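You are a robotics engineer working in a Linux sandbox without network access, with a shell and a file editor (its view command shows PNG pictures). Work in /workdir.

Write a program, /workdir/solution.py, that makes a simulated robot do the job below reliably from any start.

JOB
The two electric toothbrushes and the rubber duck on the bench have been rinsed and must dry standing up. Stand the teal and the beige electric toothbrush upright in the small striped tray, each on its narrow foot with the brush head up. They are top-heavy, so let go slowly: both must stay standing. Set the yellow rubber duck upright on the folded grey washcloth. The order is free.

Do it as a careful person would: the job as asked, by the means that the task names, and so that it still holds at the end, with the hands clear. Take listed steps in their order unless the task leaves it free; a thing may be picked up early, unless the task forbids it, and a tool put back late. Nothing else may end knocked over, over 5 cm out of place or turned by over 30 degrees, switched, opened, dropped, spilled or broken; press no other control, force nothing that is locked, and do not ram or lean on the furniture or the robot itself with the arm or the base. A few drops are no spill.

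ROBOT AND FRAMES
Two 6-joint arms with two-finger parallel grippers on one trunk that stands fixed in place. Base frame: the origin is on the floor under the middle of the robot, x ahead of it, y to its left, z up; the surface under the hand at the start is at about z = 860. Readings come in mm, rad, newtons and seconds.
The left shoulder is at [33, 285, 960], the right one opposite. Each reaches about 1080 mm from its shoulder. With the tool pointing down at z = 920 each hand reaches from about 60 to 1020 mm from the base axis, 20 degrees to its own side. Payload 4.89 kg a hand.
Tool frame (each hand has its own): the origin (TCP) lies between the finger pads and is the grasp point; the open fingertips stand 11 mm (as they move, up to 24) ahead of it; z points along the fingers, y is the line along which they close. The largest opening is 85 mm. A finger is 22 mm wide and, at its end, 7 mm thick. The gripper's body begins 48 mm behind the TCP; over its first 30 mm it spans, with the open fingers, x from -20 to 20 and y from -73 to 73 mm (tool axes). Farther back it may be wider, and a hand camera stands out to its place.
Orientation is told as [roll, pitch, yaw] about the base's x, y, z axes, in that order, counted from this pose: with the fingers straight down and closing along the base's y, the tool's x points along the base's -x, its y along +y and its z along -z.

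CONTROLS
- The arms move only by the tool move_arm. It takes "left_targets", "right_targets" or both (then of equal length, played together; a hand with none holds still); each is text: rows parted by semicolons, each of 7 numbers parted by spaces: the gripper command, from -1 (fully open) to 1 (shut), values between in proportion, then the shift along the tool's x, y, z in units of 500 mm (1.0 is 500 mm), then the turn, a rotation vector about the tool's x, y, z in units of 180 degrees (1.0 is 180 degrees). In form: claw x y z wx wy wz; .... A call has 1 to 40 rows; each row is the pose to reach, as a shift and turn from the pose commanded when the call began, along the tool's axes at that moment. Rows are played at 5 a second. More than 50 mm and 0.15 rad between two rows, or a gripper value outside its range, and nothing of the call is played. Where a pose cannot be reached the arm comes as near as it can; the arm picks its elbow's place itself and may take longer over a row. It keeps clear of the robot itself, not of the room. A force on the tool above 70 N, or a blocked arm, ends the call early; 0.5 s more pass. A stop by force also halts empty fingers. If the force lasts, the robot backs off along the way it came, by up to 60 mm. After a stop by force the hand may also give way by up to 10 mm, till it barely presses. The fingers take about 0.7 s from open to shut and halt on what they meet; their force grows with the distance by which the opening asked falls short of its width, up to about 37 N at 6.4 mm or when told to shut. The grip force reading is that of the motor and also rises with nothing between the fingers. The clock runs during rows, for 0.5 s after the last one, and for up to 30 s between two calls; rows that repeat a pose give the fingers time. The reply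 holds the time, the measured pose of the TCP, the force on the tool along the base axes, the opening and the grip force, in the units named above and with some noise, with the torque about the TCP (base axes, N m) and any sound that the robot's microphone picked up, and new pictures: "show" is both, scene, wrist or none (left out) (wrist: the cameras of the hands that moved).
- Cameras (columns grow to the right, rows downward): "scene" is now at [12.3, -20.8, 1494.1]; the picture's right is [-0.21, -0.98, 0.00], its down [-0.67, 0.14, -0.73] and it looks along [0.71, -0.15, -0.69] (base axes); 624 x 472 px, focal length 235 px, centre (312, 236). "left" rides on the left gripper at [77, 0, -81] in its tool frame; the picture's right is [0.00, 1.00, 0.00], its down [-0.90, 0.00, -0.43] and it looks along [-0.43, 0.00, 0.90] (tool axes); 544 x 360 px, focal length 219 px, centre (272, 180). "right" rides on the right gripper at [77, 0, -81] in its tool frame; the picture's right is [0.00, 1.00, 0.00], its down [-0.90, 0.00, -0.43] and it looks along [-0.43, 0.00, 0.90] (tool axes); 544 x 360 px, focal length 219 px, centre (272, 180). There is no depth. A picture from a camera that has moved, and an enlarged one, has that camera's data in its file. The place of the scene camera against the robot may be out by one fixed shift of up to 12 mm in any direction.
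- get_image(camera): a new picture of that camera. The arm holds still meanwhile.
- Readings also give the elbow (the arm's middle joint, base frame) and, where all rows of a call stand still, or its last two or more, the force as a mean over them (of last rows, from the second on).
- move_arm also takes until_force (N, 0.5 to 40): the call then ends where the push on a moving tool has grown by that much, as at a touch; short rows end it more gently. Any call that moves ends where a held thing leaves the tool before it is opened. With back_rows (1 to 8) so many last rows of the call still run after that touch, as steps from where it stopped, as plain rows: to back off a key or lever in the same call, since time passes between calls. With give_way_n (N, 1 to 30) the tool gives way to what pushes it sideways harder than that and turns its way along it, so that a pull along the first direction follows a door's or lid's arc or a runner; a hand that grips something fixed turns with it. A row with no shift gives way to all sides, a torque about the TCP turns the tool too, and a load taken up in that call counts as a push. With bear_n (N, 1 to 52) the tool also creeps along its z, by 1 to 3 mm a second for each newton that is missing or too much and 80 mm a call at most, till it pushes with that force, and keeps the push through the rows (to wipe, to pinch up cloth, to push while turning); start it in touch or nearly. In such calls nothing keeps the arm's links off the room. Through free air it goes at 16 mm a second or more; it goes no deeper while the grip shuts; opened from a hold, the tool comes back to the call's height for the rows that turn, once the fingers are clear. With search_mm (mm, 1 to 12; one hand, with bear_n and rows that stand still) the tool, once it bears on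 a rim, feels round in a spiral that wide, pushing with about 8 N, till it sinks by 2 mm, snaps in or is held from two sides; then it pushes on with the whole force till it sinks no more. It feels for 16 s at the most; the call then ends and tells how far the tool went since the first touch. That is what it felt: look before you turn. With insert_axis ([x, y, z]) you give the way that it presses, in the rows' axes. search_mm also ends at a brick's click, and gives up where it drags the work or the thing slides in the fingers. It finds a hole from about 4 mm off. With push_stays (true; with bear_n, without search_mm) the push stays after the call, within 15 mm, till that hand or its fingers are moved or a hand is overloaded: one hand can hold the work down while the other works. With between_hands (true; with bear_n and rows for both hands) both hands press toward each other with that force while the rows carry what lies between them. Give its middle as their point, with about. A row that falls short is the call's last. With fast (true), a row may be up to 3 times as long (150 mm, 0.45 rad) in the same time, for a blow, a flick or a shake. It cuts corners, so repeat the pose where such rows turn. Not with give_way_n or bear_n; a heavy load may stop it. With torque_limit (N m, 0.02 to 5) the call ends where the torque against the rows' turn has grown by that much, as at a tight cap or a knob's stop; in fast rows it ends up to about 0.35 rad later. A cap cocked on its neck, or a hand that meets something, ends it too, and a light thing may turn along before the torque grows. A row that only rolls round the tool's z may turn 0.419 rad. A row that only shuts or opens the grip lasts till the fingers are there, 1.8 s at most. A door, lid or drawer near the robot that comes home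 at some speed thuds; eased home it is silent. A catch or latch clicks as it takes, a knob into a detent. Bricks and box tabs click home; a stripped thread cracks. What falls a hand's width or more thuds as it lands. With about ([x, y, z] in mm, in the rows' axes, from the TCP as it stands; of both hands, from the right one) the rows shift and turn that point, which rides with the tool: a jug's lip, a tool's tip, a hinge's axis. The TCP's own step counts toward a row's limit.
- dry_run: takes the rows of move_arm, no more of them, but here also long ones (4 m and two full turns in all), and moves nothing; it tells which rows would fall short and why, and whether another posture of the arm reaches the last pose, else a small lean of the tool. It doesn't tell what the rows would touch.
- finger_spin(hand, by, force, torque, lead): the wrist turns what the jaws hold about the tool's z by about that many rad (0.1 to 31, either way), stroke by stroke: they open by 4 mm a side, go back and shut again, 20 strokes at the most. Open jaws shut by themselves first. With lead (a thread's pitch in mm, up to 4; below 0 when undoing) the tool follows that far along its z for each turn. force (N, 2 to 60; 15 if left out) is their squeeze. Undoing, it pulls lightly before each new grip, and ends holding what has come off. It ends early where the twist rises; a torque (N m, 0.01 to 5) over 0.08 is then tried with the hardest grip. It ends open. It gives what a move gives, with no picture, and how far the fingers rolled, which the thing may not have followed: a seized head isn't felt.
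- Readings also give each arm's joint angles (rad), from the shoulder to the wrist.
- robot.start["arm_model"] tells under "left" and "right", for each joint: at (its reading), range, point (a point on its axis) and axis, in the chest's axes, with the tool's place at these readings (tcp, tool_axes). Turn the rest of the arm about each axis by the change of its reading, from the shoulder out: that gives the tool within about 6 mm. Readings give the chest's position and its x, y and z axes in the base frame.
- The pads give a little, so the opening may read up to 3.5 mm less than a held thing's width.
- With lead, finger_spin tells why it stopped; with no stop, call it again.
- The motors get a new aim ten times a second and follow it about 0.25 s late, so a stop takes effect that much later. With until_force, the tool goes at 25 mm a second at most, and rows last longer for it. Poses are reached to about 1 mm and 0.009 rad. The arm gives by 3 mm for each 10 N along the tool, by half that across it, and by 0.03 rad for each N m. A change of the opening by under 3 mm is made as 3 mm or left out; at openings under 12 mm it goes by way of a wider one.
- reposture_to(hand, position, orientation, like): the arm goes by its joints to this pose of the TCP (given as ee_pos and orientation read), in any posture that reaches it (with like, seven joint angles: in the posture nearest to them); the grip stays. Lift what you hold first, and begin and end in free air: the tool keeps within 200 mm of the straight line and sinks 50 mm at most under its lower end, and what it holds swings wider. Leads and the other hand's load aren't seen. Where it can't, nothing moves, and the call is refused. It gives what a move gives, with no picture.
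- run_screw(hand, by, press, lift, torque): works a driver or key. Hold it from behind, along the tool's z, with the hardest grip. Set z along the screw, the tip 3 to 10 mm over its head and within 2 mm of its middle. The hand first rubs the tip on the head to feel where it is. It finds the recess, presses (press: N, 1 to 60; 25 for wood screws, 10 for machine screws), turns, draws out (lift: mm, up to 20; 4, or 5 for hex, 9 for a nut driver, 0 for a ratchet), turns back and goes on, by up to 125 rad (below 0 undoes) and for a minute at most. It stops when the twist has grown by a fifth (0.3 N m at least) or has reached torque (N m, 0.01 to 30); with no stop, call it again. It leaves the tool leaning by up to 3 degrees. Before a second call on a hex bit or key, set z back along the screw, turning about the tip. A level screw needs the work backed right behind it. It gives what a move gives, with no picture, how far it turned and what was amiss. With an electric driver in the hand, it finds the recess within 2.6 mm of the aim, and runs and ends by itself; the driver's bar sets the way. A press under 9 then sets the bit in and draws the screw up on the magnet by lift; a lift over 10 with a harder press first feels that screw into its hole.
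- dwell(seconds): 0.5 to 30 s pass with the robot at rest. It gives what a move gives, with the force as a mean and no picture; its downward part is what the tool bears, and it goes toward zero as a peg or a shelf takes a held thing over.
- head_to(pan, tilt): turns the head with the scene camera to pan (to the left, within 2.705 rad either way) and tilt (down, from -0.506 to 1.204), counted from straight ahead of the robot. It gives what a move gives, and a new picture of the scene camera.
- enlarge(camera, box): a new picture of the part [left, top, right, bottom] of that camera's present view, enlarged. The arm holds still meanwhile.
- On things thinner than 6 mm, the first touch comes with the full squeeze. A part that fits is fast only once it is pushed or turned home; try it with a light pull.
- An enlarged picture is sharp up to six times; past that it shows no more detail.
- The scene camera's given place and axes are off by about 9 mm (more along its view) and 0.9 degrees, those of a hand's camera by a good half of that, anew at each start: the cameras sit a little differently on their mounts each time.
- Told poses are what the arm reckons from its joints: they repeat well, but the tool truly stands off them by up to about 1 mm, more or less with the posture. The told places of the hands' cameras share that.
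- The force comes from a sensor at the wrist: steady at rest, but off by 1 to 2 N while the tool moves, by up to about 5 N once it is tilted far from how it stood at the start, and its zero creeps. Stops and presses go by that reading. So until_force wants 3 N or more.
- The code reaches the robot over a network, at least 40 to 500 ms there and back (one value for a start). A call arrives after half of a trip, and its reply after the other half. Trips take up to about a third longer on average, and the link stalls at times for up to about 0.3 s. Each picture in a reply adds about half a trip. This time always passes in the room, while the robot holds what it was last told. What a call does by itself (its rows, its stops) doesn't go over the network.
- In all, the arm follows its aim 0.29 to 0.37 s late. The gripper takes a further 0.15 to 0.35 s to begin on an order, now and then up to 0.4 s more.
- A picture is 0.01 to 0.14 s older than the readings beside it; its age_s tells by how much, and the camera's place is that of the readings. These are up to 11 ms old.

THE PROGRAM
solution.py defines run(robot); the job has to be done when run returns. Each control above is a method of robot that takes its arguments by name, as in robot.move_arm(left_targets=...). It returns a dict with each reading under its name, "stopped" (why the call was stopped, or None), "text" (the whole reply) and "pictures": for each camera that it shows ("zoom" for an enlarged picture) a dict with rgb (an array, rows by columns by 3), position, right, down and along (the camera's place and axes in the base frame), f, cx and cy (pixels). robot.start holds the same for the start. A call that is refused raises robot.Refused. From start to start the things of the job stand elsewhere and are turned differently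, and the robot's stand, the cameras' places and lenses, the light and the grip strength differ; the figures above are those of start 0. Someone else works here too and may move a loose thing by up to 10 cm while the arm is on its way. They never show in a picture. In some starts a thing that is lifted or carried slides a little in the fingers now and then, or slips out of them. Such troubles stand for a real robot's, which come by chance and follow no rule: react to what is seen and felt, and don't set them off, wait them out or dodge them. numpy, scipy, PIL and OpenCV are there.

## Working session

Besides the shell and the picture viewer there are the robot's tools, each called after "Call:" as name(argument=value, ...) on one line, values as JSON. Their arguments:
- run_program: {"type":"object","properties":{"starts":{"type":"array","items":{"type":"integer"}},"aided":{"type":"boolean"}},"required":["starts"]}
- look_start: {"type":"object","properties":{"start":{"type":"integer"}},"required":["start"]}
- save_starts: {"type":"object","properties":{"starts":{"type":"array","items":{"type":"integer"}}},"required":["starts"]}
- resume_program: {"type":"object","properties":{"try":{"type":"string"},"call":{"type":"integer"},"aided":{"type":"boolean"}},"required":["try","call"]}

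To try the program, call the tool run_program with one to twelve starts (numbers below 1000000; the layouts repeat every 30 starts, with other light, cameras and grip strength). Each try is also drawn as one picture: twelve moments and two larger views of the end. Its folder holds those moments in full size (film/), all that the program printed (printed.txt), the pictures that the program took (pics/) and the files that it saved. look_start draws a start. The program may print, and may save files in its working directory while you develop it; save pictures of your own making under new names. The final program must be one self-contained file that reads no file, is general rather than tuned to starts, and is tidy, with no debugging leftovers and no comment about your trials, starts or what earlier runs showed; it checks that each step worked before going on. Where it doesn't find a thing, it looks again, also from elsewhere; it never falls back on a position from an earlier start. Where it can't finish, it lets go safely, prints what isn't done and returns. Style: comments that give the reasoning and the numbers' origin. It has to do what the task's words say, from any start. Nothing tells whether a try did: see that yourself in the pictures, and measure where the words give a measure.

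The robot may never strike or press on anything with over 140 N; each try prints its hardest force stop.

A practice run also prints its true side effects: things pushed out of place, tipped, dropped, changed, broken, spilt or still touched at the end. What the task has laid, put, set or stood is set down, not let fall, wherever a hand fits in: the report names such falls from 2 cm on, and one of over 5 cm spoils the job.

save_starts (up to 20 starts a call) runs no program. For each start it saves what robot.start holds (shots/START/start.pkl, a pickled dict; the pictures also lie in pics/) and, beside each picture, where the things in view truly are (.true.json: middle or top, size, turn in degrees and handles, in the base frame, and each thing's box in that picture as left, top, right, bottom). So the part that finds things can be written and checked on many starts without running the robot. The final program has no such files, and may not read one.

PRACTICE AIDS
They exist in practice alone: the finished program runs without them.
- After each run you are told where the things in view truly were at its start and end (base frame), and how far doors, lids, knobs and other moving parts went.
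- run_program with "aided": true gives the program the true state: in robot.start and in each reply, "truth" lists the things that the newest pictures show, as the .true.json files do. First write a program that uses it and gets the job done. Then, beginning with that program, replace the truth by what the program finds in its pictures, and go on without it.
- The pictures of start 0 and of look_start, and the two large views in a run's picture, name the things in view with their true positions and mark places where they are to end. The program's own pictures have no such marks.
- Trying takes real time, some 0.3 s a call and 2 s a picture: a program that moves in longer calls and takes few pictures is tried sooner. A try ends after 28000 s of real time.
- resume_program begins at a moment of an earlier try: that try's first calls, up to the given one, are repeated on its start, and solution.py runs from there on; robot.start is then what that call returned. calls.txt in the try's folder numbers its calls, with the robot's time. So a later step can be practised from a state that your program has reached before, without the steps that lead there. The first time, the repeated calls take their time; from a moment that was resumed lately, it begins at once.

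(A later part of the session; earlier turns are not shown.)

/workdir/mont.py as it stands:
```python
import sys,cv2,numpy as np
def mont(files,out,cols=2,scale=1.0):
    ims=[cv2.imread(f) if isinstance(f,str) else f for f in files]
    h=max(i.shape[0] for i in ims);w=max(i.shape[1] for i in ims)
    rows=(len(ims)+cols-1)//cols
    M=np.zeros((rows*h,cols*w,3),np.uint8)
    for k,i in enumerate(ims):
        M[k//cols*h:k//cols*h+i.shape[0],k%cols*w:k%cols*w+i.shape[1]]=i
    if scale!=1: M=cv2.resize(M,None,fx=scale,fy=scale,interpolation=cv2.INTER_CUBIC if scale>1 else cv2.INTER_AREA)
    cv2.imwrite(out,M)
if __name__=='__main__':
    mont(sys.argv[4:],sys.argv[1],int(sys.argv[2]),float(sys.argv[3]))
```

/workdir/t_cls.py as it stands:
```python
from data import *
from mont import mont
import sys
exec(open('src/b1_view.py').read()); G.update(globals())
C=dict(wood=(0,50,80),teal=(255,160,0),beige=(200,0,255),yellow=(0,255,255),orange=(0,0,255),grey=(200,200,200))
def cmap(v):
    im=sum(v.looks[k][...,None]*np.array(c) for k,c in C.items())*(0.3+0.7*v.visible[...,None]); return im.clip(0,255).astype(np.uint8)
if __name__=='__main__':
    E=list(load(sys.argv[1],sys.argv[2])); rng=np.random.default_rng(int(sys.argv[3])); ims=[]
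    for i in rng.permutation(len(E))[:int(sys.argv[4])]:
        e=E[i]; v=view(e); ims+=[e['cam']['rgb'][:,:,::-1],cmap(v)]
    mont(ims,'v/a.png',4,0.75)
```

```bash
cd /workdir && cat src/d_bench.py src/e_plan.py
```

```text
# ---------------------------------------------------------------------------------------------
# What is where on the bench
# ---------------------------------------------------------------------------------------------

MOVED_AT_MOST = 135.0   # others move a thing by up to 100 mm; the rest is the error of two pictures
SCENE_ERROR = 18.0      # what is left of the head camera's error once it is matched with the hands'


class Bench:
    """Takes pictures and keeps track of the things of the job and of all else that lies about."""

    def __init__(self, link, arms):
        self.link = link
        self.duck, self.tray, self.cloth = Duck(), Tray(), Cloth()
        self.brushes = [Brush("beige"), Brush("teal")]
        self.things = [self.duck, *self.brushes, self.tray, self.cloth]
        self.cluttered = np.zeros(CELLS.shape[:2], bool)
        self.on_bench = np.zeros(CELLS.shape[:2], bool)
        self.snags = []             # grasp points on the way to which the fingers met something unseen
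        self.head_mount = None
        self.mounts = {}
        pictures = link.robot.start["pictures"]
        self.recognise([self.hand_view(arm, pictures[arm.side]) for arm in arms])

    def home_of(self, thing):
        return self.cloth if thing is self.duck else self.tray

    def is_home(self, thing):
        """Whether it stands upright with its whole foot in the tray, or its body on the cloth."""
        home = self.home_of(thing)
        if thing.pose is None or home.pose is None:
            return False
        limits = (28, 24) if thing is self.duck else (54, 41)
        return bool(angle_between(thing.pose[1][:, 2], UP) < 10
                    and np.all(np.abs(place(inverse(home.pose), thing.pose[0])[:2]) < limits))

    def enlarged(self, camera, view, points):
        """A new picture of the part of that view which holds these points."""
        size = np.array([view.width, view.height])
        pixels = view.project(points).clip(0, size)
        half = size * np.clip(((np.ptp(pixels, axis=0) + 16) / size).max(), 1 / 6, 1) / 2
        middle = ((pixels.min(0) + pixels.max(0)) / 2).clip(half, size - half)
        corners = [int(value) for value in (*(middle - half), *(middle + half))]
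        return self.link.call("enlarge", camera=camera, box=corners)["pictures"]["zoom"]

    def hand_view(self, arm, picture=None):
        """A view from that hand.  Its camera is set right by the first good look at the open fingers."""
        picture = picture or self.link.call("get_image", camera=arm.side)["pictures"][arm.side]
        view = View(picture, CELLS[self.on_bench])
        if arm.side not in self.mounts and arm.opening > FULL_OPENING - 2:
            correction, share = mount_correction(view, arm.pose, arm.opening)
            if share > 0.7:
                self.mounts[arm.side] = correction
        remount(view, arm.pose, self.mounts.get(arm.side, np.zeros(4)))
        view.hide([place(arm.pose, solid) for solid in finger_solids(arm.opening)])
        return view

    def close_view(self, arm, view, points):
        return self.hand_view(arm, self.enlarged(arm.side, view, points))

    def scene_views(self):
        """The left and the right half of the reachable bench, overlapping by more than a brush's length."""
        whole = View(self.link.call("head_to", pan=-0.08, tilt=0.75)["pictures"]["scene"])
        return [View(self.enlarged("scene", whole, box((480, 950), (y - 360, y + 360), (BENCH, BENCH + 100))))
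                for y in (200, -320)]

    def survey(self):
        """Looks over the whole bench with the head; the arms have to be at rest."""
        views = self.scene_views()
        self.head_mount = self.head_mount or self.compare_cameras(views)
        for view in views:
            view.position, view.axes = view.position + self.head_mount[0], self.head_mount[1] @ view.axes
        on_bench = np.any([sample(view.bench * view.visible, view.project(CELLS)) > 0.5 for view in views], 0)
        self.on_bench = ndimage.binary_erosion(on_bench, iterations=int(SCENE_ERROR / CELL), border_value=1)
        for thing in self.recognise(views, tolerance=SCENE_ERROR):
            thing.pose = None

    def compare_cameras(self, views):
        """The head's camera misplaces things by up to 45 mm; those of the hands see truer.

        Returns the shift and the rotation of the head's camera that mend that, and forgets the
        things on which the cameras disagree.
        """
        true, seen = [], []
        for thing in self.things:
            pose = None if thing.pose is None else self.search(thing, views, within=65)
            if pose is None:
                thing.pose = None
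            else:
                true.append(thing.centre - views[0].position)
                seen.append(place(pose, thing.middle) - views[0].position)
        true, seen = np.reshape(true, (-1, 3)), np.reshape(seen, (-1, 3))

        def mount(x):       # x counts in the errors that the mount is said to have: 12 mm and 0.9 degrees
            return 12 * x[:3], turn(x[3:], 0.9)

        def misses(x):      # a thing is placed to 4 mm, which is 0.004 rad from the head
            shift, rotation = mount(x)
            return np.append((unit(seen) @ rotation.T - unit(true - shift)) / 0.004, x)
        return mount(optimize.least_squares(misses, np.zeros(6), loss="soft_l1").x)

    @staticmethod
    def search(thing, views, within=np.inf):
        """The pose that fits best, if it fits well and is no farther than that from where the thing was."""
        rating, pose = max((thing.search(view) for view in views), key=itemgetter(0))
        if rating < 0.55 or (thing.pose and np.linalg.norm(place(pose, thing.middle) - thing.centre) > within):
            return None
        return pose

    def recognise(self, views, tolerance=0, within=np.inf):
        """Brings everything up to date from views from above.  Returns the things that are missing.

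        A thing keeps its pose unless it is seen more than `tolerance` away from it.
        """
        def depth(thing):
            return np.inf if thing.pose is None else np.linalg.norm(thing.pose[0] - views[0].position)

        missing = []
        for thing in [*sorted([self.duck, *self.brushes], key=depth), self.tray, self.cloth]:
            if thing.pose is None:
                thing.pose = self.search(thing, views)
            elif thing.showing(view := max(views, key=thing.showing)) > thing.least_showing:
                pose = thing.follow(view)
                if pose is None or thing.likeness(view, pose) < 0.5:
                    pose = self.search(thing, views, within)
                if pose is None:
                    missing.append(thing)
                elif thing.way_to(pose) > tolerance:
                    thing.pose = pose
            if thing.pose is not None and thing not in missing:
                for view in views:
                    view.hide([place(thing.pose, solid) for solid in thing.bulk])
        if self.duck.pose is not None and self.cloth.pose is not None:
            self.seat_duck(min(views, key=lambda view: np.linalg.norm(view.position - self.duck.centre)))
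        for view in views:
            self.map_clutter(view)
        return missing

    def seat_duck(self, view):
        """Slides the duck along the line of sight onto the cloth or the bench, whichever is under it."""
        ray = self.duck.centre - view.position

        def seated(z):
            return shifted(self.duck.pose, ray * (z - self.duck.pose[0][2]) / ray[2])
        inset = min((55, 49) - np.abs(place(inverse(self.cloth.pose), seated(CLOTH_TOP)[0])[:2]))
        self.duck.pose = seated(BENCH + (CLOTH_TOP - BENCH) * ramp(inset, -15, 15))

    def map_clutter(self, view):
        """Notes the cells that show neither wood, nor glare, nor a thing of the job and its shadow."""
        pixels = view.project(CELLS + 6 * UP)
        seen = (sample(view.visible, pixels) > 0.5) & (unit(view.position - CELLS)[..., 2] > 0.45)
        foreign = (sample(view.looks["wood"], pixels) < 0.5) & (sample(view.rgb, pixels)[..., 1] < 235)
        for thing in self.things:
            if thing.pose is not None:
                foreign[foreign] = thing.distances(CELLS[foreign] + 10 * UP) > 14
        self.cluttered[seen] = (foreign & (sample(view.bench, pixels) > 0))[seen]

    def lies_free(self, thing):
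        """Whether nothing is so near that the thing might rest on it."""
        points = place(thing.pose, thing.points)
        others = [other for other in self.things if other is not thing and other.pose is not None]
        return (all(other.distances(points).min() > 8 for other in others)
                and np.sum(thing.distances(CELLS[self.cluttered] + 10 * UP) < 22) < 4)

    def hide_in_front(self, view, thing):
        """Masks what may hide the thing: the duck and brushes, and the near walls of a tray it is in."""
        def depth(other):
            return np.linalg.norm((other.centre - view.position)[:2])

        for other in (self.duck, *self.brushes):
            if other is not thing and other.pose is not None and (
                    thing in (self.tray, self.cloth) or depth(other) < depth(thing)):
                view.hide([place(other.pose, solid) for solid in other.bulk], margin=4)
        if thing in self.brushes and self.is_home(thing):
            eye = place(inverse(self.tray.pose), view.position)
            view.hide([place(self.tray.pose, wall) for wall in self.tray.walls
                       if (eye - wall.mean(0))[:2] @ wall.mean(0)[:2] > 0], margin=6)

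    def track(self, thing, view):
        """The thing's pose in a close view; raises a Setback if it is no longer about where it was."""
        self.hide_in_front(view, thing)
        pose = thing.follow(view)
        if pose is None:
            raise Setback(f"the {thing.name} is not where it was")
        return pose


# ---------------------------------------------------------------------------------------------
# Choosing grips and ways
# ---------------------------------------------------------------------------------------------

LIFT = 40.0             # carried this high, a thing clears the tray's rim by 10 mm and has not far to fall
HIGH = BENCH + 290      # a hand that points down here passes 40 mm over a standing brush
# In the tray's corners, 13 mm from two walls, two feet stand as far apart as is safe: 79 mm.
SLOTS = box((-34, 34), (-20, 20), (TRAY_FLOOR - BENCH,))
# Costs count millimetres of missing room; a part that would overlap another by 8 mm is too tight.
COMFORTABLE, TOO_TIGHT = 35.0, 160.0

# held: the thing's pose in the tool's frame; width: the thing's, between the pads; hover: the shift
# to where the hand has a last look round; final: whether the thing can be put in its place so.
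Grip = namedtuple("Grip", "cost held width opening hover final arm", defaults=[None])

# Where a brush is held, as (cost, distance from the foot, width).  Best is 72 mm, as near the centre
# of weight as the power key at 105 mm allows.  The ends only serve to free a brush that has fallen.
MIDDLE_HOLDS = ((0, 72, 28), (14, 58, 28))
END_HOLDS = ((20, 133, 26), (20, 36, 28), (25, 14, 29), (35, 168, 11))


def brush_grips(pose):
    """The ways to take a brush: its axis 12 mm ahead of the TCP, so that the fingertips stay off the bench.

    To stand it up, the hand leans toward the head by 30 to 40 degrees: with the brush upright it
    then points down by as much, which keeps its camera and wrist clear of the tray and the bench.
    """
    foot, axis = pose[0], pose[1][:, 2]
    standing = axis[2] > 0.7
    ways = [(40 - lean, hold, lean, 0, True) for lean in (40, 35, 30) for hold in MIDDLE_HOLDS]
    if not standing:
        ways += [(abs(lean) / 3, hold, lean, roll, False)
                 for lean in (0, -30, 30) for roll in (0, 180) for hold in MIDDLE_HOLDS + END_HOLDS]
    for toward in [heading(angle) for angle in range(-80, 81, 20)] if standing else [-UP]:
        toward = unit(toward - axis * (toward @ axis))
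        across = np.cross(axis, toward)
        for (cost, (extra, along, width), lean, roll, final), spare in itertools.product(ways, (16, 8)):
            rotation = turn(across, lean) @ np.column_stack([-axis, across, toward]) @ turn(UP, roll)
            held = compose(inverse((foot + along * axis - 12 * rotation[:, 2], rotation)), pose)
            hover = -90 * rotation[:, 2] if standing else 70 * UP
            yield Grip(cost + extra + 16 - spare, held, width, width + 2 * spare, hover, final)


def duck_grips(pose):
    """The same for the duck: from above, with the fingertips on its wings, 26 mm over its base."""
    for side, skew, height in itertools.product((0, 180), (0, -12, 12), (37, 43)):
        rotation = turn(UP, bearing(pose[1][:, 0]) + side + skew) @ FINGERS_DOWN
        cost = abs(skew) + 2 * (height - 37) + abs(bearing(-rotation[:, 0])) / 30
        yield Grip(cost, compose(inverse((pose[0] + height * UP, rotation)), pose), 68, FULL_OPENING, 100 * UP, True)


def stood(held, base, degrees):
    """The tool's pose that stands the held thing upright on that point, the hand facing that way."""
    rotation = swing(held[1][:, 2], UP)
    rotation = turn(UP, degrees + 90 - bearing(rotation[:, 1])) @ rotation
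    return base - rotation @ held[0], rotation


def backed_off(tool):
    """Where the hand goes after letting go: straight back along its fingers."""
    return shifted(tool, -100 * tool[1][:, 2])


class Planner:
    """Weighs moves by reach and by the room that they leave, for the bench as it is now."""

    def __init__(self, bench, arms):
        self.bench, self.arms = bench, arms
        # Pictures from above don't tell heights; most things are about as high as they are wide.
        heights = (2 * CELL * ndimage.distance_transform_edt(bench.cluttered)).clip(0, 150)
        columns = [CELLS[heights >= z] + z * UP for z in range(10, 151, 12)]
        self.clutter = cKDTree(np.concatenate([*columns, np.zeros((1, 3))]))
        self.brink = cKDTree(np.concatenate([CELLS[~bench.on_bench], np.zeros((1, 3))])[:, :2])

    def cost(self, arm, waypoints, opening, target=None, held=None):
        """0 for a move with room to spare, more the tighter it is, and infinite if it can't be made.

        The target is no obstacle; with `held` it rides in the hand.
        """
        poses = [waypoints[0], *glide(waypoints, held[0] if held else np.zeros(3), 20, 10)]
        links = arm.link_balls(poses[1:])
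        if links is None:
            return np.inf
        riding = [HAND_BALLS, finger_balls(opening)]
        if held:
            riding.append(np.column_stack([place(held, target.balls[:, :3]), target.balls[:, 3]]))
        riding = np.concatenate(riding)
        moving = np.array([place(pose, riding[:, :3]) for pose in poses])
        lowest = min((moving[:, :len(HAND_BALLS), 2] - HAND_BALLS[:, 3]).min(), (links[:, 2] - links[:, 3]).min())
        if lowest < BENCH + 15:
            return np.inf
        centres = np.concatenate([*moving, links[:, :3]])
        radii = np.append(np.tile(riding[:, 3], len(poses)), links[:, 3])
        cost = 2 * np.clip(6 - (self.clutter.query(centres, distance_upper_bound=70)[0] - radii).min(), 0, 12)
        for thing in self.bench.things:
            if thing is not target and thing.pose is not None:
                gap = (thing.distances(centres) - radii).min()
                if thing in self.bench.brushes and thing.standing:
                    gap -= 12                   # the lightest touch topples a standing brush
                cost += max(12 - gap, 0) + 10 * max(2 - gap, 0)
        return cost

    def route(self, arm, start, goal, opening):
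        """(cost beyond that of its ends, waypoints) for the empty hand: straight, or else with one detour."""
        low, rotation = min(start, goal, key=lambda pose: pose[0][2])
        detours = [(low * [1, 1, 0] + offset, turned @ rotation)
                   for offset in box((0, -130, 130), (0, -130, 130), (min(low[2] + 70, HIGH), HIGH))
                   for turned in (np.eye(3), swing(rotation[:, 2], -UP))]
        detours.sort(key=lambda via: np.linalg.norm(via[0] - start[0]) + np.linalg.norm(via[0] - goal[0]))
        least = max(min(self.cost(arm, [end, end], opening), TOO_TIGHT) for end in (start, goal))
        best = (np.inf, [goal])
        for waypoints in [[goal]] + [[via, goal] for via in detours]:
            best = min(best, (self.cost(arm, [start, *waypoints], opening) - least, waypoints), key=itemgetter(0))
            if best[0] < 1:
                break
        return best

    def approach_cost(self, grip, pose):
        hover = shifted(compose(pose, inverse(grip.held)), grip.hover)
        return grip.cost + self.route(grip.arm, grip.arm.aim, hover, grip.opening)[0]

    def grips(self, thing, pose, final):
        """The grips that can be had on the thing in that pose, best first."""
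        grips = []
        for grip in (duck_grips if thing is self.bench.duck else brush_grips)(pose):
            tool = compose(pose, inverse(grip.held))
            for arm in self.arms if grip.final or not final else ():
                cost = self.cost(arm, [tool, shifted(tool, 1.1 * grip.hover)], grip.opening, thing)
                cost += grip.cost + np.linalg.norm(tool[0] - arm.root) / 50
                cost += 50 * sum(np.linalg.norm(tool[0] - snag) < 20 for snag in self.bench.snags)
                if cost < TOO_TIGHT:
                    grips.append(grip._replace(cost=cost, arm=arm))
        return sorted(grips, key=itemgetter(0))

    def delivery(self, grip, thing, start):
        """(cost, a pose short of the goal from which to look at it, the pose that sets the thing down)."""
        arm, held = grip.arm, grip.held
        home = self.bench.home_of(thing)
        if thing is self.bench.duck:
            now = bearing(-start[1][:, 0])
            options = [(abs(change) / 10, stood(held, at_height(home.centre, CLOTH_TOP), now + change))
                       for change in range(-90, 91, 30)]
        else:
            # The far corner from the other brush, or from the side on which that one still lies.
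            other = next(brush for brush in self.bench.brushes if brush is not thing)
            away = np.array([0, arm.outward, 0]) if other.pose is None else unit(
                (home.centre - other.centre) * [self.bench.is_home(other), 1, 0])
            options = [(abs(angle + 40 * arm.outward) / 5 + (40 - (slot - home.centre) @ away) / 2, stood(held, slot, angle))
                       for slot in place(home.pose, SLOTS) for angle in range(-100, 101, 20)]
        best = (TOO_TIGHT, None, None)
        for cost, down in sorted(options, key=itemgetter(0)):
            if cost >= best[0]:
                break
            cost += self.cost(arm, [down, backed_off(down)], thing.release[-1], thing)
            over = shifted(down, thing.clearance * UP)
            stages = [shifted(over, 70 * heading(bearing(over[1][:, 0]) + angle)) for angle in thing.lookouts]
            bases = np.array([place(stage, held[0]) for stage in stages])
            ways = np.linalg.norm(bases - place(start, held[0]), axis=1)
            # What slips out near the edge of the bench may fall to the floor.
            extras = (ways - ways.min()) / 20 + (120 - self.brink.query(bases[:, :2])[0]).clip(0) / 8
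            for extra, stage in sorted(zip(extras, stages), key=itemgetter(0)):
                if cost + extra < best[0]:
                    total = cost + extra + self.cost(arm, [start, stage, over], grip.width, thing, held)
                    best = min(best, (total, stage, down), key=itemgetter(0))
        return best

    def direct(self, thing, pose, limit=TOO_TIGHT):
        """(cost, grip) of the best grip with which the thing can go from that pose to its place."""
        best, tried = (limit, None), set()
        for grip in self.grips(thing, pose, final=True):
            kind = (grip.arm, round(grip.held[1][2, 2], 2))     # the way to the goal hangs on arm and lean only
            if grip.cost < best[0] - 10 and kind not in tried:
                tried.add(kind)
                lifted = shifted(compose(pose, inverse(grip.held)), LIFT * UP)
                total = self.approach_cost(grip, pose) + self.delivery(grip, thing, lifted)[0]
                best = min(best, (total, grip), key=itemgetter(0))
        return best

    def free_poses(self, thing):
        """Poses in which the thing would rest on bare bench with room for the fingers, nearest first."""
        if thing is self.bench.duck:
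            stances = [(0, BENCH + thing.middle[2], thing.pose[1])]
        else:
            now = bearing(thing.axis)
            stances = [(angle_between(thing.axis, heading(angle)), thing.LYING,
                        turn(UP, angle - now) @ swing(thing.axis, heading(now) + 0.03 * UP) @ thing.pose[1])
                       for angle in (now, *range(-90, 91, 30))]
        shifts = box(np.arange(-240, 241, 20), np.arange(-240, 241, 20), (0,))
        poses = []
        for turned, z, rotation in stances:
            origins = at_height(thing.centre, z) + shifts - rotation @ thing.middle
            centres = (origins[:, None] + thing.balls[:, :3] @ rotation.T).reshape(-1, 3)
            room = [self.clutter.query(centres)[0] + 15, self.brink.query(centres[:, :2])[0] - 12]
            room += [other.distances(centres) for other in self.bench.things if other is not thing and other.pose is not None]
            room = (np.min(room, 0).reshape(len(shifts), -1) - thing.balls[:, 3]).min(1)
            costs = np.linalg.norm(shifts, axis=1) + 3 * turned + 4 * (40 - room).clip(0)
            poses += [(cost, (origin, rotation)) for cost, origin in zip(costs[room > 18], origins[room > 18])]
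        return [pose for _, pose in sorted(poses, key=itemgetter(0))]

    def relay(self, thing):
        """(cost, grip, pose): how to take the thing and where to lay it so that it can then be had well.

        The cost is that of the tighter of the two trips, and a fifth of the other's.
        """
        grips = [(self.approach_cost(grip, thing.pose), grip) for grip in self.grips(thing, thing.pose, False)[:12]]
        best = (TOO_TIGHT, None, None)
        for count, pose in enumerate(self.free_poses(thing)[:400] if grips else ()):
            if best[0] < COMFORTABLE + count / 3:       # the longer the search, the less choosy
                break
            first = (best[0], None)
            for cost, grip in grips:
                ends = [compose(end, inverse(grip.held)) for end in (thing.pose, pose)]
                height = max(end[0][2] for end in ends) + LIFT
                way = [*((at_height(end[0], height), end[1]) for end in ends), ends[1]]
                if cost < first[0]:
                    carrying = [self.cost(grip.arm, poses, grip.opening, thing, grip.held) for poses in (way, way[:1] * 2)]
                    first = min(first, (cost + carrying[0] - min(carrying[1], 3 * TOO_TIGHT), grip), key=itemgetter(0))
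            if first[1] and self.grips(thing, shifted(pose, [20, 0, 0]), True):     # with reach to spare
                second = self.direct(thing, pose, best[0])[0]
                best = min(best, (max(first[0], second) + min(first[0], second) / 5, first[1], pose), key=itemgetter(0))
        return best
```

```bash
cd /workdir && cat src/f_job.py src/y_dev.py show.py build.py
```

```text
# ---------------------------------------------------------------------------------------------
# The job
# ---------------------------------------------------------------------------------------------

TRIES = 12      # for each thing: a relay, a thing that was moved and a slip take one each, a dead end four


class Job:
    def __init__(self, robot):
        self.link = Link(robot)
        self.arms = [Arm(self.link, "left"), Arm(self.link, "right")]
        self.bench = Bench(self.link, self.arms)
        self.checked = set()        # things that a hand's camera has seen standing free in their place

    @property
    def planner(self):
        return Planner(self.bench, self.arms)

    def run(self):
        # The duck goes first, so that nothing has to be carried past standing brushes.
        tries = {thing: 0 for thing in (self.bench.duck, *self.bench.brushes)}
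        while True:
            self.attempt(self.step_back_and_look)
            self.checked = {thing for thing in self.checked if self.bench.is_home(thing)}
            waiting = [thing for thing in tries if thing not in self.checked and tries[thing] < TRIES]
            if not waiting:
                break
            thing = min(waiting, key=lambda thing: tries[thing] // 4)   # another thing may be in its way
            setback = self.attempt(self.put_away, thing)
            tries[thing] += 4 if isinstance(setback, DeadEnd) else 1
        for thing in tries:
            if thing not in self.checked:
                print(f"Not done: the {thing.name} does not stand {self.bench.home_of(thing).where}.")

    @staticmethod
    def attempt(step, *arguments):
        """Runs the step.  Returns the setback that ended it, or None."""
        try:
            step(*arguments)
        except Setback as setback:
            print(f"Setback: {setback}.")
            return setback
        return None

    def park(self, arm):
        arm.asked_opening = FULL_OPENING
        if np.linalg.norm(arm.aim[0] - arm.rest[0]) > 10:
            arm.travel(self.planner.route(arm, arm.aim, arm.rest, FULL_OPENING)[1], step=45)

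    def go(self, arm, goal):
        """Moves an empty hand.  Only one arm is ever over the bench."""
        self.park(next(other for other in self.arms if other is not arm))
        cost, waypoints = self.planner.route(arm, arm.aim, goal, arm.asked_opening)
        if cost > TOO_TIGHT:
            raise Setback(f"the {arm.side} hand has no clear way")
        arm.travel(waypoints, step=45)

    def step_back_and_look(self):
        for arm in self.arms:
            self.park(arm)
        self.bench.survey()

    def look_down_on(self, point):
        """Looks from high up, and a little from the side so that a standing brush shows its length."""
        arm = min(self.arms, key=lambda arm: np.linalg.norm(point - arm.root))
        out = at_height(point - arm.root, 0) + [0, 100 * arm.outward, 0]
        out *= min(1, 730 / np.linalg.norm(out))                # as far as the arm reaches at that height
        self.go(arm, (at_height(arm.root + out, HIGH), FINGERS_DOWN))
        view = self.bench.hand_view(arm)
        return arm, view, self.bench.recognise([view], within=MOVED_AT_MOST)

    def inspect(self, thing):
        """Finds the thing and its place, from elsewhere if the head did not, and measures it from near by."""
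        needed = (thing, self.bench.home_of(thing))
        for x, y in itertools.product((700, 520), (0, -250, -500, 250, 450)):
            if any(one.pose is None for one in needed):
                self.look_down_on(np.array([x, y, BENCH]))
        for one in needed:
            if one.pose is None:
                raise DeadEnd(f"the {one.name} is nowhere to be seen")
        arm, view, missing = self.look_down_on(thing.centre)
        if thing in missing:
            thing.pose = None
            raise Setback(f"the {thing.name} is not where it seemed to be")
        if thing in self.bench.brushes and not thing.standing:
            self.gauge(arm, view, thing)

    def gauge(self, arm, view, brush):
        """Finds exactly how the brush lies.  If it may rest on something, that takes a second point of view."""
        def close_up(view):
            return self.bench.close_view(arm, view, place(brush.pose, loft((-25, 30, 30, 0), (222, 30, 30, 0))))

        first = close_up(view)
        brush.lay_flat(first)
        if self.bench.lies_free(brush):
            return
        # 140 mm across the brush and 330 mm over it, each mm in the picture is 2.4 mm of height.
        asides = [shifted(arm.aim, 140 * heading(bearing(brush.axis) + angle)) for angle in (90, -90, 50, -50, 130, -130)]
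        planner = self.planner
        arm.travel([min(asides, key=lambda aside: planner.cost(arm, [arm.aim, aside], arm.asked_opening))])
        brush.triangulate([first, close_up(self.bench.hand_view(arm))])
        if brush.centre[2] < brush.LYING + 4:
            brush.lay_flat(first)

    def put_away(self, thing):
        self.inspect(thing)
        if self.bench.is_home(thing):
            self.checked.add(thing)
            return
        planner = self.planner
        cost, grip = planner.direct(thing, thing.pose)
        stopover = None
        if grip is None or grip.cost > COMFORTABLE:
            relay_cost, relay_grip, pose = planner.relay(thing)
            if grip is None or relay_cost < cost - 20:
                grip, stopover = relay_grip, pose
        if grip is None:
            raise DeadEnd(f"there is no room to take the {thing.name}")
        arm = grip.arm
        arm.asked_opening = grip.opening
        self.go(arm, shifted(compose(thing.pose, inverse(grip.held)), grip.hover))
        load = Load(self.bench, thing, grip)
        try:
            load.take()
            if stopover:
                load.lay_down(stopover)
            else:
                self.deliver(load)
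        except Setback:
            load.give_up()
            raise
        if not stopover:
            self.confirm(arm, thing)

    def deliver(self, load):
        """Carries the thing over its place, making sure twice that this has not been moved, and sets it down."""
        arm, thing, home = load.arm, load.thing, self.bench.home_of(load.thing)
        for _ in range(4):
            _, stage, down = self.planner.delivery(load.grip._replace(held=load.held), thing, arm.aim)
            if down is None:
                raise Setback(f"there is no room to set the {thing.name} down")
            spot = place(inverse(home.pose), place(down, load.held[0]))
            load.carry(stage)
            if not self.still_there(home, self.bench.hand_view(arm), trust=0.6):
                continue
            load.carry(load.upright_on(place(home.pose, spot) + thing.clearance * UP))
            view = self.bench.hand_view(arm)
            if self.still_there(home, view, trust=0.25):
                load.set_down(place(home.pose, spot), view)
                return
        raise Setback(f"the {home.name} does not stay in one place")

    def still_there(self, home, view, trust):
        """Updates the tray or the cloth; small differences are averaged, with that weight on the new one."""
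        self.check_placed(view)
        self.bench.hide_in_front(view, home)
        pose = home.follow(view) or self.bench.search(home, [view], MOVED_AT_MOST)
        if pose is None:
            raise Setback(f"the {home.name} is out of sight")
        if home is self.bench.tray:
            pose = home.snap(view, pose, (8, 8, 0, 0, 0, 8))
        shift = pose[0] - home.pose[0]
        stayed = np.linalg.norm(shift) < 14 and angle_between(pose[1][:, 0], home.pose[1][:, 0]) < 14
        twist = Rotation.from_matrix(pose[1] @ home.pose[1].T).as_rotvec(degrees=True)
        home.pose = home.nudged(home.pose, trust * shift, trust * twist) if stayed else pose
        return stayed

    def check_placed(self, view):
        """Makes sure that what has been put in its place is still there, as far as this view shows it."""
        for thing in self.checked:
            own_view = view.copy()
            self.bench.hide_in_front(own_view, thing)
            if thing.gone(own_view):
                thing.pose = None
                raise Setback(f"the {thing.name} no longer stands in its place")

    def confirm(self, arm, thing):
        """Gives the thing time to rock or fall, and sees whether it stands where it was left."""
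        self.link.call("dwell", seconds=1.0)
        view = self.bench.hand_view(arm)
        self.check_placed(view)
        self.bench.hide_in_front(view, thing)
        pose = thing.follow(view)
        if pose is None or np.linalg.norm(pose[0] - thing.pose[0]) > 20:
            thing.pose = None
            raise Setback(f"the {thing.name} did not stay standing")
        self.checked.add(thing)


class Load:
    """One thing on its way through one hand: from the last look before the grip till it is let go."""

    def __init__(self, bench, thing, grip):
        self.bench, self.thing, self.grip, self.arm = bench, thing, grip, grip.arm
        self.held = None                # its pose in the tool's frame while it is held
        self.origin = thing.pose
        self.way_out = self.arm.aim

    def holds(self):
        """Whether the opening fits the thing: the pads give by up to 3.5 mm, and the duck's wings are rounded."""
        miss = abs(self.arm.opening + 1 - self.grip.width)
        return self.arm.asked_opening == 0 and miss < max(3.5, self.grip.width / 8)

    def take(self):
        """Aims anew from the hover, goes down by feel, and shuts only if the thing lies between the fingers."""
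        arm, thing, grip = self.arm, self.thing, self.grip
        tool = compose(thing.pose, inverse(grip.held))
        for _ in range(4):
            self.origin = thing.pose = self.bench.track(thing, self.bench.hand_view(arm))
            aimed, tool = tool, compose(thing.pose, inverse(grip.held))
            if np.linalg.norm(tool[0] - arm.aim[0]) < 5:
                break
            self.way_out = shifted(tool, grip.hover)
            arm.travel([shifted(aimed, 0.65 * grip.hover), shifted(tool, 0.65 * grip.hover)])
            if arm.feel(tool, 6, 20):
                self.bench.snags.append(tool[0])
                raise Setback(f"the fingers met something beside the {thing.name}")
        else:
            raise Setback(f"the {thing.name} does not stay in one place")
        arm.grip(grip.width + 10, grip.width + 5, 0)    # by steps, so that the first pad does not flick it
        if not self.holds():
            raise Setback(f"the fingers shut to {arm.opening:.0f} mm, which is not the {thing.name}")
        self.held = compose(inverse(arm.pose), thing.pose)
        self.carry(shifted(arm.aim, LIFT * UP), step=15)

    def carry(self, *waypoints, step=25):
        self.way_out = None
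        self.arm.travel(waypoints, pivot=self.held[0], step=step)
        if not self.holds():
            raise Setback(f"the {self.thing.name} slipped out")
        self.thing.pose = compose(self.arm.pose, self.held)

    def upright_on(self, base):
        """The tool's pose nearest to the present one that has the thing upright on that point."""
        return stood(self.held, base, bearing(self.arm.aim[1][:, 1]) - 90)

    def measure(self, view):
        """Finds how the brush sits between the pads, where it may have sagged, turned or slid.

        Returns by how many degrees that differs from what was thought.
        """
        brush, tool = self.thing, self.arm.pose
        close = self.bench.close_view(self.arm, view, place(brush.pose, loft((-4, 16, 16, 0), (74, 16, 16, 0))))
        self.bench.hide_in_front(close, brush)
        close.position, close.axes = compose(inverse(tool), (close.position, close.axes))
        before = self.held
        for _ in range(2):
            self.held = brush.snap(close, self.held, (3, 1.5, 3, 0.5, 4, 0.5))     # the pads leave it free in their plane
        brush.pose = compose(tool, self.held)
        return angle_between(before[1][:, 2], self.held[1][:, 2])

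    def set_down(self, base, view):
        arm = self.arm
        if self.thing is self.bench.duck:
            arm.feel(self.upright_on(base), 6, 3)       # the cloth is too soft to be felt, so the height decides
        else:
            self.measure(view)
            self.carry(self.upright_on(base + self.thing.clearance * UP))
            if arm.feel(self.upright_on(base + 9 * UP), 4, 4):
                raise Setback(f"the {self.thing.name} caught on its way into the tray")
            self.carry()
            if self.measure(self.bench.hand_view(arm)) > 5:
                self.carry(self.upright_on(base + 9 * UP))
            if not arm.feel(self.upright_on(base - 10 * UP), 3.5, 1.2):
                raise Setback(f"the {self.thing.name} found no floor")
        if not self.holds():
            raise Setback(f"the {self.thing.name} slipped out")
        self.let_go(backed_off(arm.aim))

    def lay_down(self, pose):
        """Lays the thing on the bench.  It is never pressed down, as a brush may lie on its power key."""
        arm = self.arm
        tool = compose(pose, inverse(self.held))
        self.carry((at_height(tool[0], max(tool[0][2] + LIFT, arm.aim[0][2])), tool[1]))
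        if not arm.feel(shifted(tool, 12 * UP), 4, 4):
            arm.feel(shifted(tool, 1.5 * UP), 3, 0.8)
        self.let_go(shifted(arm.aim, 80 * UP))

    def let_go(self, way_out):
        """Opens by the smallest steps that the gripper makes, so that the thing settles between the pads."""
        self.thing.pose = compose(self.arm.pose, self.held)
        self.held, self.way_out = None, way_out
        self.arm.grip(*self.thing.release)
        self.arm.travel([way_out], step=15)

    def give_up(self):
        """Puts back what is still held; else opens and leaves without sweeping over what has fallen."""
        arm = self.arm
        if self.held and self.holds():
            try:
                self.carry(shifted(arm.aim, max(BENCH + LIFT - place(arm.pose, self.held[0])[2], 1) * UP), step=10)
                self.lay_down(self.origin)
                return
            except Setback as setback:
                print(f"Setback: {setback}.")
            if self.held and self.holds():
                arm.feel(shifted(arm.aim, -2 * LIFT * UP), 3.5, 2)
        if self.held:
            self.thing.pose = None
        if arm.asked_opening == 0:
            arm.grip(*self.thing.release)
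        arm.play(glide([arm.aim, self.way_out or shifted(arm.aim, 80 * UP)], step=20))


def run(robot):
    Job(robot).run()


# ======================= DEV ONLY =======================
import pickle, builtins, sys, time, traceback
LOG=[]; DEV={}
def log(*a):
    with open('log.txt','a') as f: builtins.print(*a,file=f)
def print(*a): log('#',DEV['spy'].n,*a); builtins.print(str(a[0])[:90])
def parse(truth,prev):
    out={}
    hs=[np.array(t['centre']) for t in truth if t['name']=='toothbrush head']
    bs=[t for t in truth if t['name']=='electric toothbrush']
    for i,t in enumerate(bs):
        c=np.array(t['centre'])
        if len(bs)==2: name=('beige','teal')[i]
        elif 'teal' in prev and 'beige' in prev: name=min(('beige','teal'),key=lambda k:np.linalg.norm(prev[k][0]-c))
        else: name='teal' if c[1]>130 else 'beige'
        h=[h for h in hs if abs(np.linalg.norm(h-c)-111.5)<3]
        if h: ax=unit(h[0]-c)
        elif t['tilt']<5: ax=UP
        elif name in prev and np.linalg.norm(prev[name][0]-c)<6: ax=prev[name][1]
        else: ax=heading(t['yaw']-90)*np.sin(np.radians(t['tilt']))+UP*np.cos(np.radians(t['tilt']))
        out[name]=(c,ax,t['tilt'],bool(h))
    for t in truth:
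        k={'rubber duck':'duck','folded washcloth':'cloth','striped tray':'tray','trinket tray':'tray'}.get(t['name'])
        if t['name']=='trinket tray': out.setdefault(k,(at_height(t.get('centre') or t['top'],875),t['yaw'],0))
        elif k: out[k]=(np.array(t['centre']),t['yaw'],t['tilt'])
    return out
class Spy:
    def __init__(s,robot): s.r=robot; s.start=robot.start; s.Refused=robot.Refused; s.n=0; s.state=dict(robot.start); s.W=parse(robot.start.get('truth') or [],{})
    def __getattr__(s,name):
        def f(**kw):
            r=getattr(s.r,name)(**kw); s.n+=1; s.state.update(r)
            if r.get('stopped'): log('   #',s.n,'STOP',r['stopped'][:90])
            for l in r['text'].split('\n'):
                if 'heard' in l: log('   #',s.n,l)
            s.W.update(parse(r.get('truth') or [],s.W))
            fr=sys._getframe(1); names=[]; thing=''
            while fr:
                if fr.f_code.co_name not in('call','f','g','run','attempt','hand_view','enlarged','put_away','<listcomp>') and 'self' in fr.f_locals: names.append(fr.f_code.co_name)
                if fr.f_code.co_name=='put_away': thing=key(fr.f_locals['thing'])
                if fr.f_code.co_name=='run': break
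                fr=fr.f_back
            for c,p in (r.get('pictures') or {}).items():
                job=DEV.get('job')
                LOG.append(dict(n=s.n,tag=thing+':'+'/'.join(names[::-1]),name=c,src=kw.get('camera',c),cam={k:v for k,v in p.items() if k!='rgb'},truth=r.get('truth'),belief={key(t):t.pose for t in job.bench.things} if job else {},state={k:v for k,v in s.state.items() if k not in('pictures','truth','text','arm_model')}))
            return r
        return f
def key(t): return {'rubber':'duck','striped':'tray','washcloth':'cloth'}.get(t.name.split()[0],t.name.split()[0])
def errs(*things):
    W=DEV['spy'].W; out=[]
    for t in things:
        k=key(t)
        if t.pose is None: out.append(k+' NONE')
        elif k not in W: out.append(f'{k} @{t.centre.round()}'+(f' up{t.axis[2]:.2f} b{bearing(t.axis):.0f}' if k in('teal','beige') else ''))
        elif k in('teal','beige'): out.append(f'{k} {(t.centre-W[k][0]).round()} {angle_between(t.axis,W[k][1]):.1f}')
        else:
            m=dict(duck=360,tray=180,cloth=180)[k]; out.append(f'{k} {(t.pose[0]+dict(duck=37.5,tray=15,cloth=10.5)[k]*UP-W[k][0]).round()} {(bearing(t.pose[1][:,0])-W[k][1]+m/2)%m-m/2:.0f}')
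    return ' | '.join(out).replace('. ',' ').replace('.]',']').replace('  ',' ')
def wrap(cls,name,report):
    old=getattr(cls,name)
    def g(self,*a,**k):
        t=time.process_time(); r=old(self,*a,**k); log(DEV['spy'].n,cls.__name__[0]+'.'+name,'%.1fs'%(time.process_time()-t),report(self,r,*a)); return r
    setattr(cls,name,g)
gs=lambda g: g and f'{g.arm.side} cost {g.cost:.0f} lean {np.degrees(np.arcsin(-g.held[1][2,2].clip(-1,1))):.0f} open {g.opening} s {inverse(g.held)[0][2]+12*g.held[1][2,2]:.0f}'
wrap(Bench,'survey',lambda s,r:errs(*s.things))
wrap(Job,'look_down_on',lambda s,r,p:errs(*s.bench.things)+' missing '+str([key(t) for t in r[2]]))
wrap(Brush,'triangulate',lambda s,r,v:errs(s)+' z %.0f'%s.centre[2])
wrap(Job,'gauge',lambda s,r,a,v,b:errs(b)+' z %.0f'%b.centre[2])
wrap(Planner,'relay',lambda s,r,t:f'{r[0]:.0f} {gs(r[1])} {r[2] and (place(r[2],t.middle)-t.centre).round()} {r[2] and round(bearing(r[2][1][:,2]))}')
wrap(Load,'take',lambda s,r:gs(s.grip)+f' opening {s.arm.opening}')
wrap(Load,'measure',lambda s,r,v:errs(s.thing)+' change %.1f'%r)
wrap(Job,'still_there',lambda s,r,h,v:errs(h)+f' {r}')
wrap(Load,'let_go',lambda s,r,w:f'{s.thing.pose[0].round(1)} heading {bearing(s.arm.aim[1][:,1])-90:.0f}')
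wrap(Job,'confirm',lambda s,r,a,t:errs(t))
def run(robot):
    np.set_printoptions(precision=1,suppress=True)
    DEV['spy']=spy=Spy(robot)
    try:
        DEV['job']=job=Job(spy); log('start',errs(*job.bench.things),list(job.bench.mounts))
        if 'prelude' in globals(): prelude(job,spy)
        job.run(); log('END t',spy.state['time'],{k:(v[0],v[2]) for k,v in spy.W.items()})
    except Exception: log(traceback.format_exc()); builtins.print(traceback.format_exc()[-400:])
    finally: pickle.dump(LOG,open('log.pkl','wb'))
# show.py RUN n1,n2.. [scale] : picture + class map with the belief held when it was taken
from t_find import *
from t_cls import cmap
ims=[]
for spec in sys.argv[2:]:
    run,ns=spec.split(':')
    for e in load('runs/'+run):
        if str(e['n']) in ns.split(','):
            v=view(e); F={k:p for k,p in e['belief'].items() if p is not None}; print(e['n'],e['tag'],e['file'])
            ims+=[v.rgb[:,:,::-1].astype(np.uint8),draw(v,F,cmap(v))]
mont(ims,'v/a.png',4,float(sys.argv[1]))
import sys
parts=['a_head','b1_view','b2_things','c_arm','d_bench','e_plan','f_job']+sys.argv[1:]
open('/workdir/solution.py','w').write('\n\n\n'.join(open(f'/workdir/src/{p}.py').read().strip('\n') for p in parts)+'\n')
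```

```bash
cd /workdir && sed -n 30,46p runs/015_start63/calls.txt | cut -c1-150; python3 show.py 0.9 015_start63:39,61,158
```

```text
30 52.7 s enlarge
31 55.3 s move_arm
32 55.4 s get_image
33 56.7 s move_arm
34 59.4 s move_arm
35 59.5 s get_image
36 61.6 s move_arm
37 63.0 s move_arm
38 67.9 s move_arm
39 68.0 s get_image
40 69.1 s move_arm
41 73.9 s move_arm
42 78.5 s move_arm
43 81.9 s move_arm
44 85.3 s move_arm
45 87.4 s move_arm
46 91.2 s move_arm
39 beige:deliver runs/015_start63/pics/049_right.png
61 beige:deliver runs/015_start63/pics/077_right.png
158 beige:deliver runs/015_start63/pics/189_right.png
```

View /workdir/v/a.png

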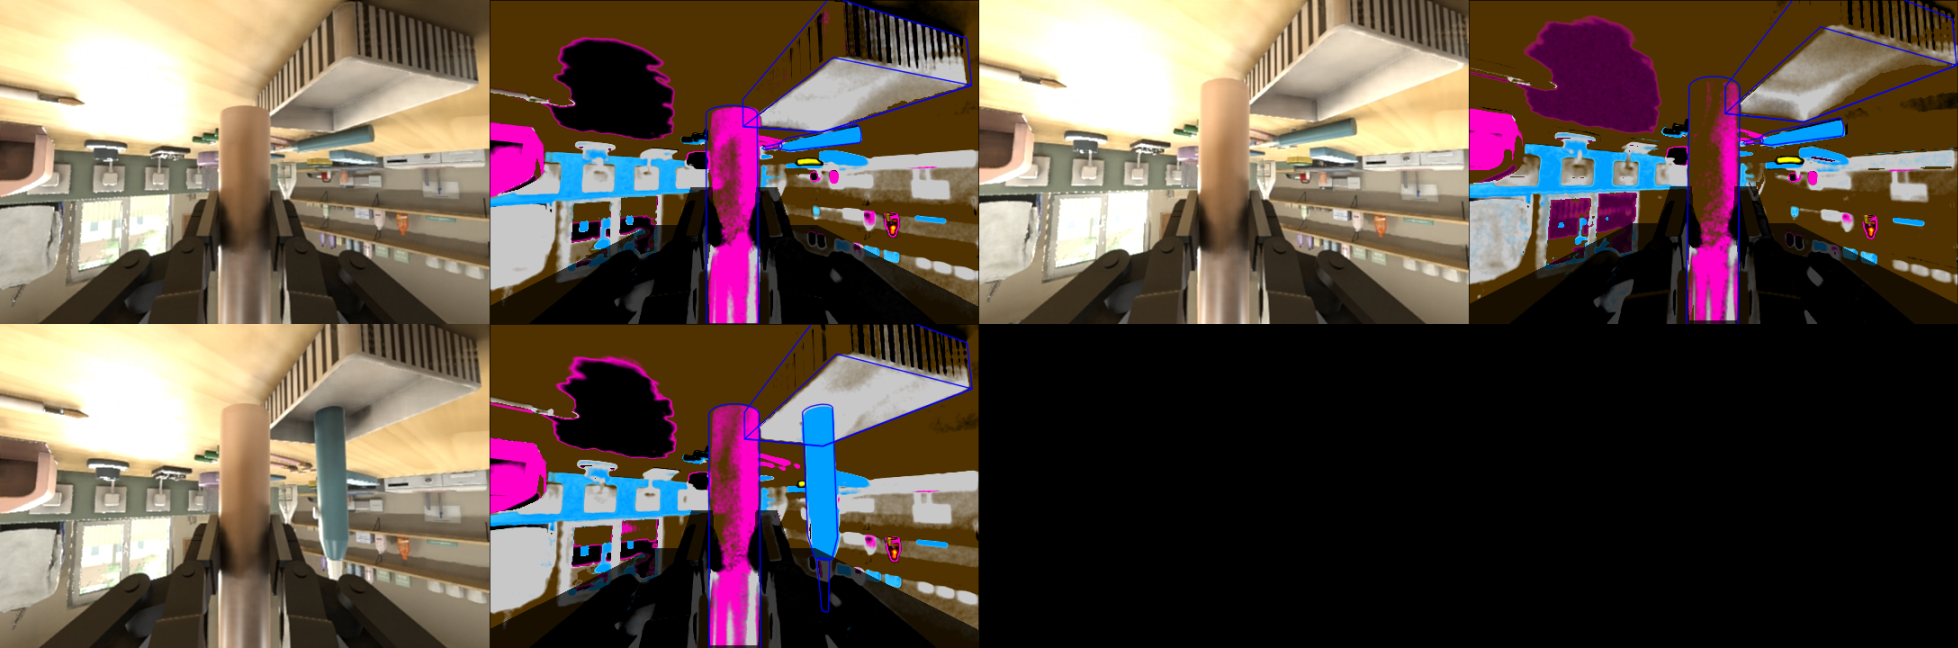

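```bash
cd /workdir && cat data.py t_find.py t_cls.py; ls runs | tr '\n' ' '
```

```text
import pickle,glob,os,re,json,cv2,numpy as np
exec(open('src/a_head.py').read())
def parse(truth,prev):
    out={}
    hs=[np.array(t['centre']) for t in truth if t['name']=='toothbrush head']
    bs=[t for t in truth if t['name']=='electric toothbrush']
    for i,t in enumerate(bs):
        c=np.array(t['centre'])
        if len(bs)==2: name=('beige','teal')[i]
        elif 'teal' in prev and 'beige' in prev: name=min(('beige','teal'),key=lambda k:np.linalg.norm(prev[k][0]-c))
        else: name='teal' if c[1]>130 else 'beige'
        h=[h for h in hs if abs(np.linalg.norm(h-c)-111.5)<3]
        if h: ax=unit(h[0]-c)
        elif t['tilt']<5: ax=UP
        elif name in prev and np.linalg.norm(prev[name][0]-c)<6: ax=prev[name][1]
        else: ax=heading(t['yaw']-90)*np.sin(np.radians(t['tilt']))+UP*np.cos(np.radians(t['tilt']))
        out[name]=(c,ax,t['tilt'],bool(h))
    for t in truth:
        k={'rubber duck':'duck','folded washcloth':'cloth','striped tray':'tray','trinket tray':'tray'}.get(t['name'])
        if t['name']=='trinket tray': out.setdefault(k,(at_height(t.get('centre') or t['top'],875),t['yaw'],0))
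        elif k: out[k]=(np.array(t['centre']),t['yaw'],t['tilt'])
    return out
def load(pattern,tag='.'):
    for d in sorted(glob.glob(pattern)):
        if not os.path.exists(d+'/log.pkl'): continue
        L=pickle.load(open(d+'/log.pkl','rb'))
        fs=[f for f in sorted(glob.glob(d+'/pics/*.png')) if not os.path.basename(f).startswith('000')]
        assert len(fs)==len(L),(d,len(fs),len(L))
        W={}
        for e,f in zip(L,fs):
            e['T']=parse(e['truth'] or [],W); W.update(e['T']); e['W']=dict(W); e['file']=f; e['run']=d
            if re.search(tag,e['tag']):
                e['cam']['rgb']=cv2.imread(f)[:,:,::-1].copy(); yield e
def starts(cams=('left','right','scene')):
    for d in sorted(glob.glob('shots/*'),key=lambda s:int(s.split('/')[1])):
        S=pickle.load(open(d+'/start.pkl','rb')); W={}
        for c in ('scene','left','right'):
            T=parse(json.load(open(f'{d}/pics/000_{c}.true.json'))['things'],W)
            for k in('teal','beige'):
                if k in T: T[k]=(T[k][0],unit(np.array([1,0,.03])),88,True)
            W.update(T)
            if c in cams: yield dict(cam=S['pictures'][c],T=T,W=dict(W),state=S,src=c,name=c,run=d,tag='start',file=f'{d}/pics/000_{c}.png')
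def proj(c,P):
    d=np.asarray(P,float)-c['position']; w=d@c['along']
    return np.stack([c['cx']+c['f']*(d@c['right'])/w,c['cy']+c['f']*(d@c['down'])/w],-1)
def toolpose(e):
    s=e['state']; h=e['src']
    return np.array(s[h+'_ee_pos']),Rotation.from_euler('xyz',s[h+'_orientation']).as_matrix()@FINGERS_DOWN
_CAL={}
def calib(e):
    k=(e['run'],e['src'])
    if k not in _CAL:
        if e['tag']=='start': c=e['cam']; T=toolpose(e)
        else:
            c=json.load(open(f"{e['run']}/pics/000_{e['src']}.json")); c={a:np.array(b) for a,b in c.items()}; c['rgb']=cv2.imread(f"{e['run']}/pics/000_{e['src']}.png")[:,:,::-1]
            Te=toolpose(e); ax=lambda c:np.column_stack([c['right'],c['down'],c['along']])
            T=compose((c['position'],ax(c)),compose(inverse((e['cam']['position'],ax(e['cam']))),Te))
        _CAL[k]=G['mount_correction'](G['View'](c),T,85.2)[0]
    return _CAL[k]
G={}
def view(e):
    v=G['View'](e['cam'])
    if e['src']!='scene':
        T=toolpose(e); G['remount'](v,T,calib(e)); v.hide([place(T,s) for s in G['finger_solids'](e['state'][e['src']+'_opening'])])
    return v
from data import *
from mont import mont
import sys,time
exec(open('src/b1_view.py').read()); exec(open('src/b2_things.py').read()); G.update(globals())
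np.set_printoptions(precision=1,suppress=True,linewidth=200)
TH=dict(duck=Duck(),teal=Brush('teal'),beige=Brush('beige'),tray=Tray(),cloth=Cloth())
def tpose(k,t):
    if k in('teal','beige'): return t[0]-75*t[1],swing(UP,t[1])
    return t[0]-dict(duck=37.5,tray=15,cloth=10.5)[k]*UP,turn(UP,t[1])
def err(k,p,t):
    T=tpose(k,t); d=place(p,TH[k].middle)-place(T,TH[k].middle)
    if k in('teal','beige'): return d,angle_between(p[1][:,2],T[1][:,2])
    m=dict(duck=360,tray=180,cloth=90)[k]; return d,(bearing(p[1][:,0])-t[1]+m/2)%m-m/2
def draw(v,found,im=None):
    im=v.rgb[:,:,::-1].astype(np.uint8).copy() if im is None else im
    for k,p in found.items():
        for s in list(TH[k].solids)+([TH[k].mark[1]] if TH[k].mark else []): cv2.polylines(im,[np.round(v.outline(place(p,s))*8).astype(np.int32)],True,(255,0,0),1,cv2.LINE_AA,3)
    return im
def inview(v,k,t): return sample(v.visible,v.project(place(tpose(k,t),TH[k].points[::9]))[None]).mean()
if __name__=='__main__':
    R={}; t0=time.time(); n=0
    for e in load(sys.argv[1],sys.argv[2]):
        if e['src']!='scene': continue
        v=view(e); n+=1; iv={k:inview(v,k,e['T'][k]) if k in e['T'] else 0 for k in TH}
        for k,th in TH.items():
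            g,p=th.search(v)
            d,a=err(k,p,e['T'][k]) if p and k in e['T'] else (np.ones(3)*99,99)
            ok=np.linalg.norm(d)<50
            R.setdefault(k,[]).append((iv[k],ok,g,abs(a),(th.likeness(v,p),th.last)[1] if k=='tray' and p else 0))
            if iv[k]>.95 and (not ok or abs(a)>20): print(e['file'],k,round(g,2),d,round(a))
            if ok and g>.3: v.hide([place(p,s) for s in th.bulk])
    print((time.time()-t0)/n)
    np.set_printoptions(precision=2)
    for k,r in R.items():
        r=np.array(r); good=r[(r[:,0]>.95)&(r[:,1]>0)]; bad=r[r[:,1]==0]
        print(k,len(good),'grades',np.sort(good[:,2])[:5],'ang',np.sort(good[:,3])[-5:],'false',np.sort(bad[:,2])[-5:])
        if k=='tray': print(np.sort(good[:,4])[:8],np.sort(bad[:,4])[-8:])
from data import *
from mont import mont
import sys
exec(open('src/b1_view.py').read()); G.update(globals())
C=dict(wood=(0,50,80),teal=(255,160,0),beige=(200,0,255),yellow=(0,255,255),orange=(0,0,255),grey=(200,200,200))
def cmap(v):
    im=sum(v.looks[k][...,None]*np.array(c) for k,c in C.items())*(0.3+0.7*v.visible[...,None]); return im.clip(0,255).astype(np.uint8)
if __name__=='__main__':
    E=list(load(sys.argv[1],sys.argv[2])); rng=np.random.default_rng(int(sys.argv[3])); ims=[]
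    for i in rng.permutation(len(E))[:int(sys.argv[4])]:
        e=E[i]; v=view(e); ims+=[e['cam']['rgb'][:,:,::-1],cmap(v)]
    mont(ims,'v/a.png',4,0.75)
002_start1 004_start0 005_start0 006_start1 006_start2 006_start6 007_start10 007_start16 007_start21 007_start25 007_start3 007_start6 007_start8 007_start9 008_start0 008_start3 009_start36 009_start37 009_start38 009_start39 009_start42 009_start45 010_start11 010_start36 010_start38 010_start4 010_start5 010_start7 011_start12 011_start13 011_start14 011_start15 011_start17 011_start18 012_start19 012_start20 012_start22 012_start24 015_start60 015_start63 015_start68 015_start69 015_start74 015_start77 015_start83 015_start85 015_start86 015_start87 
```

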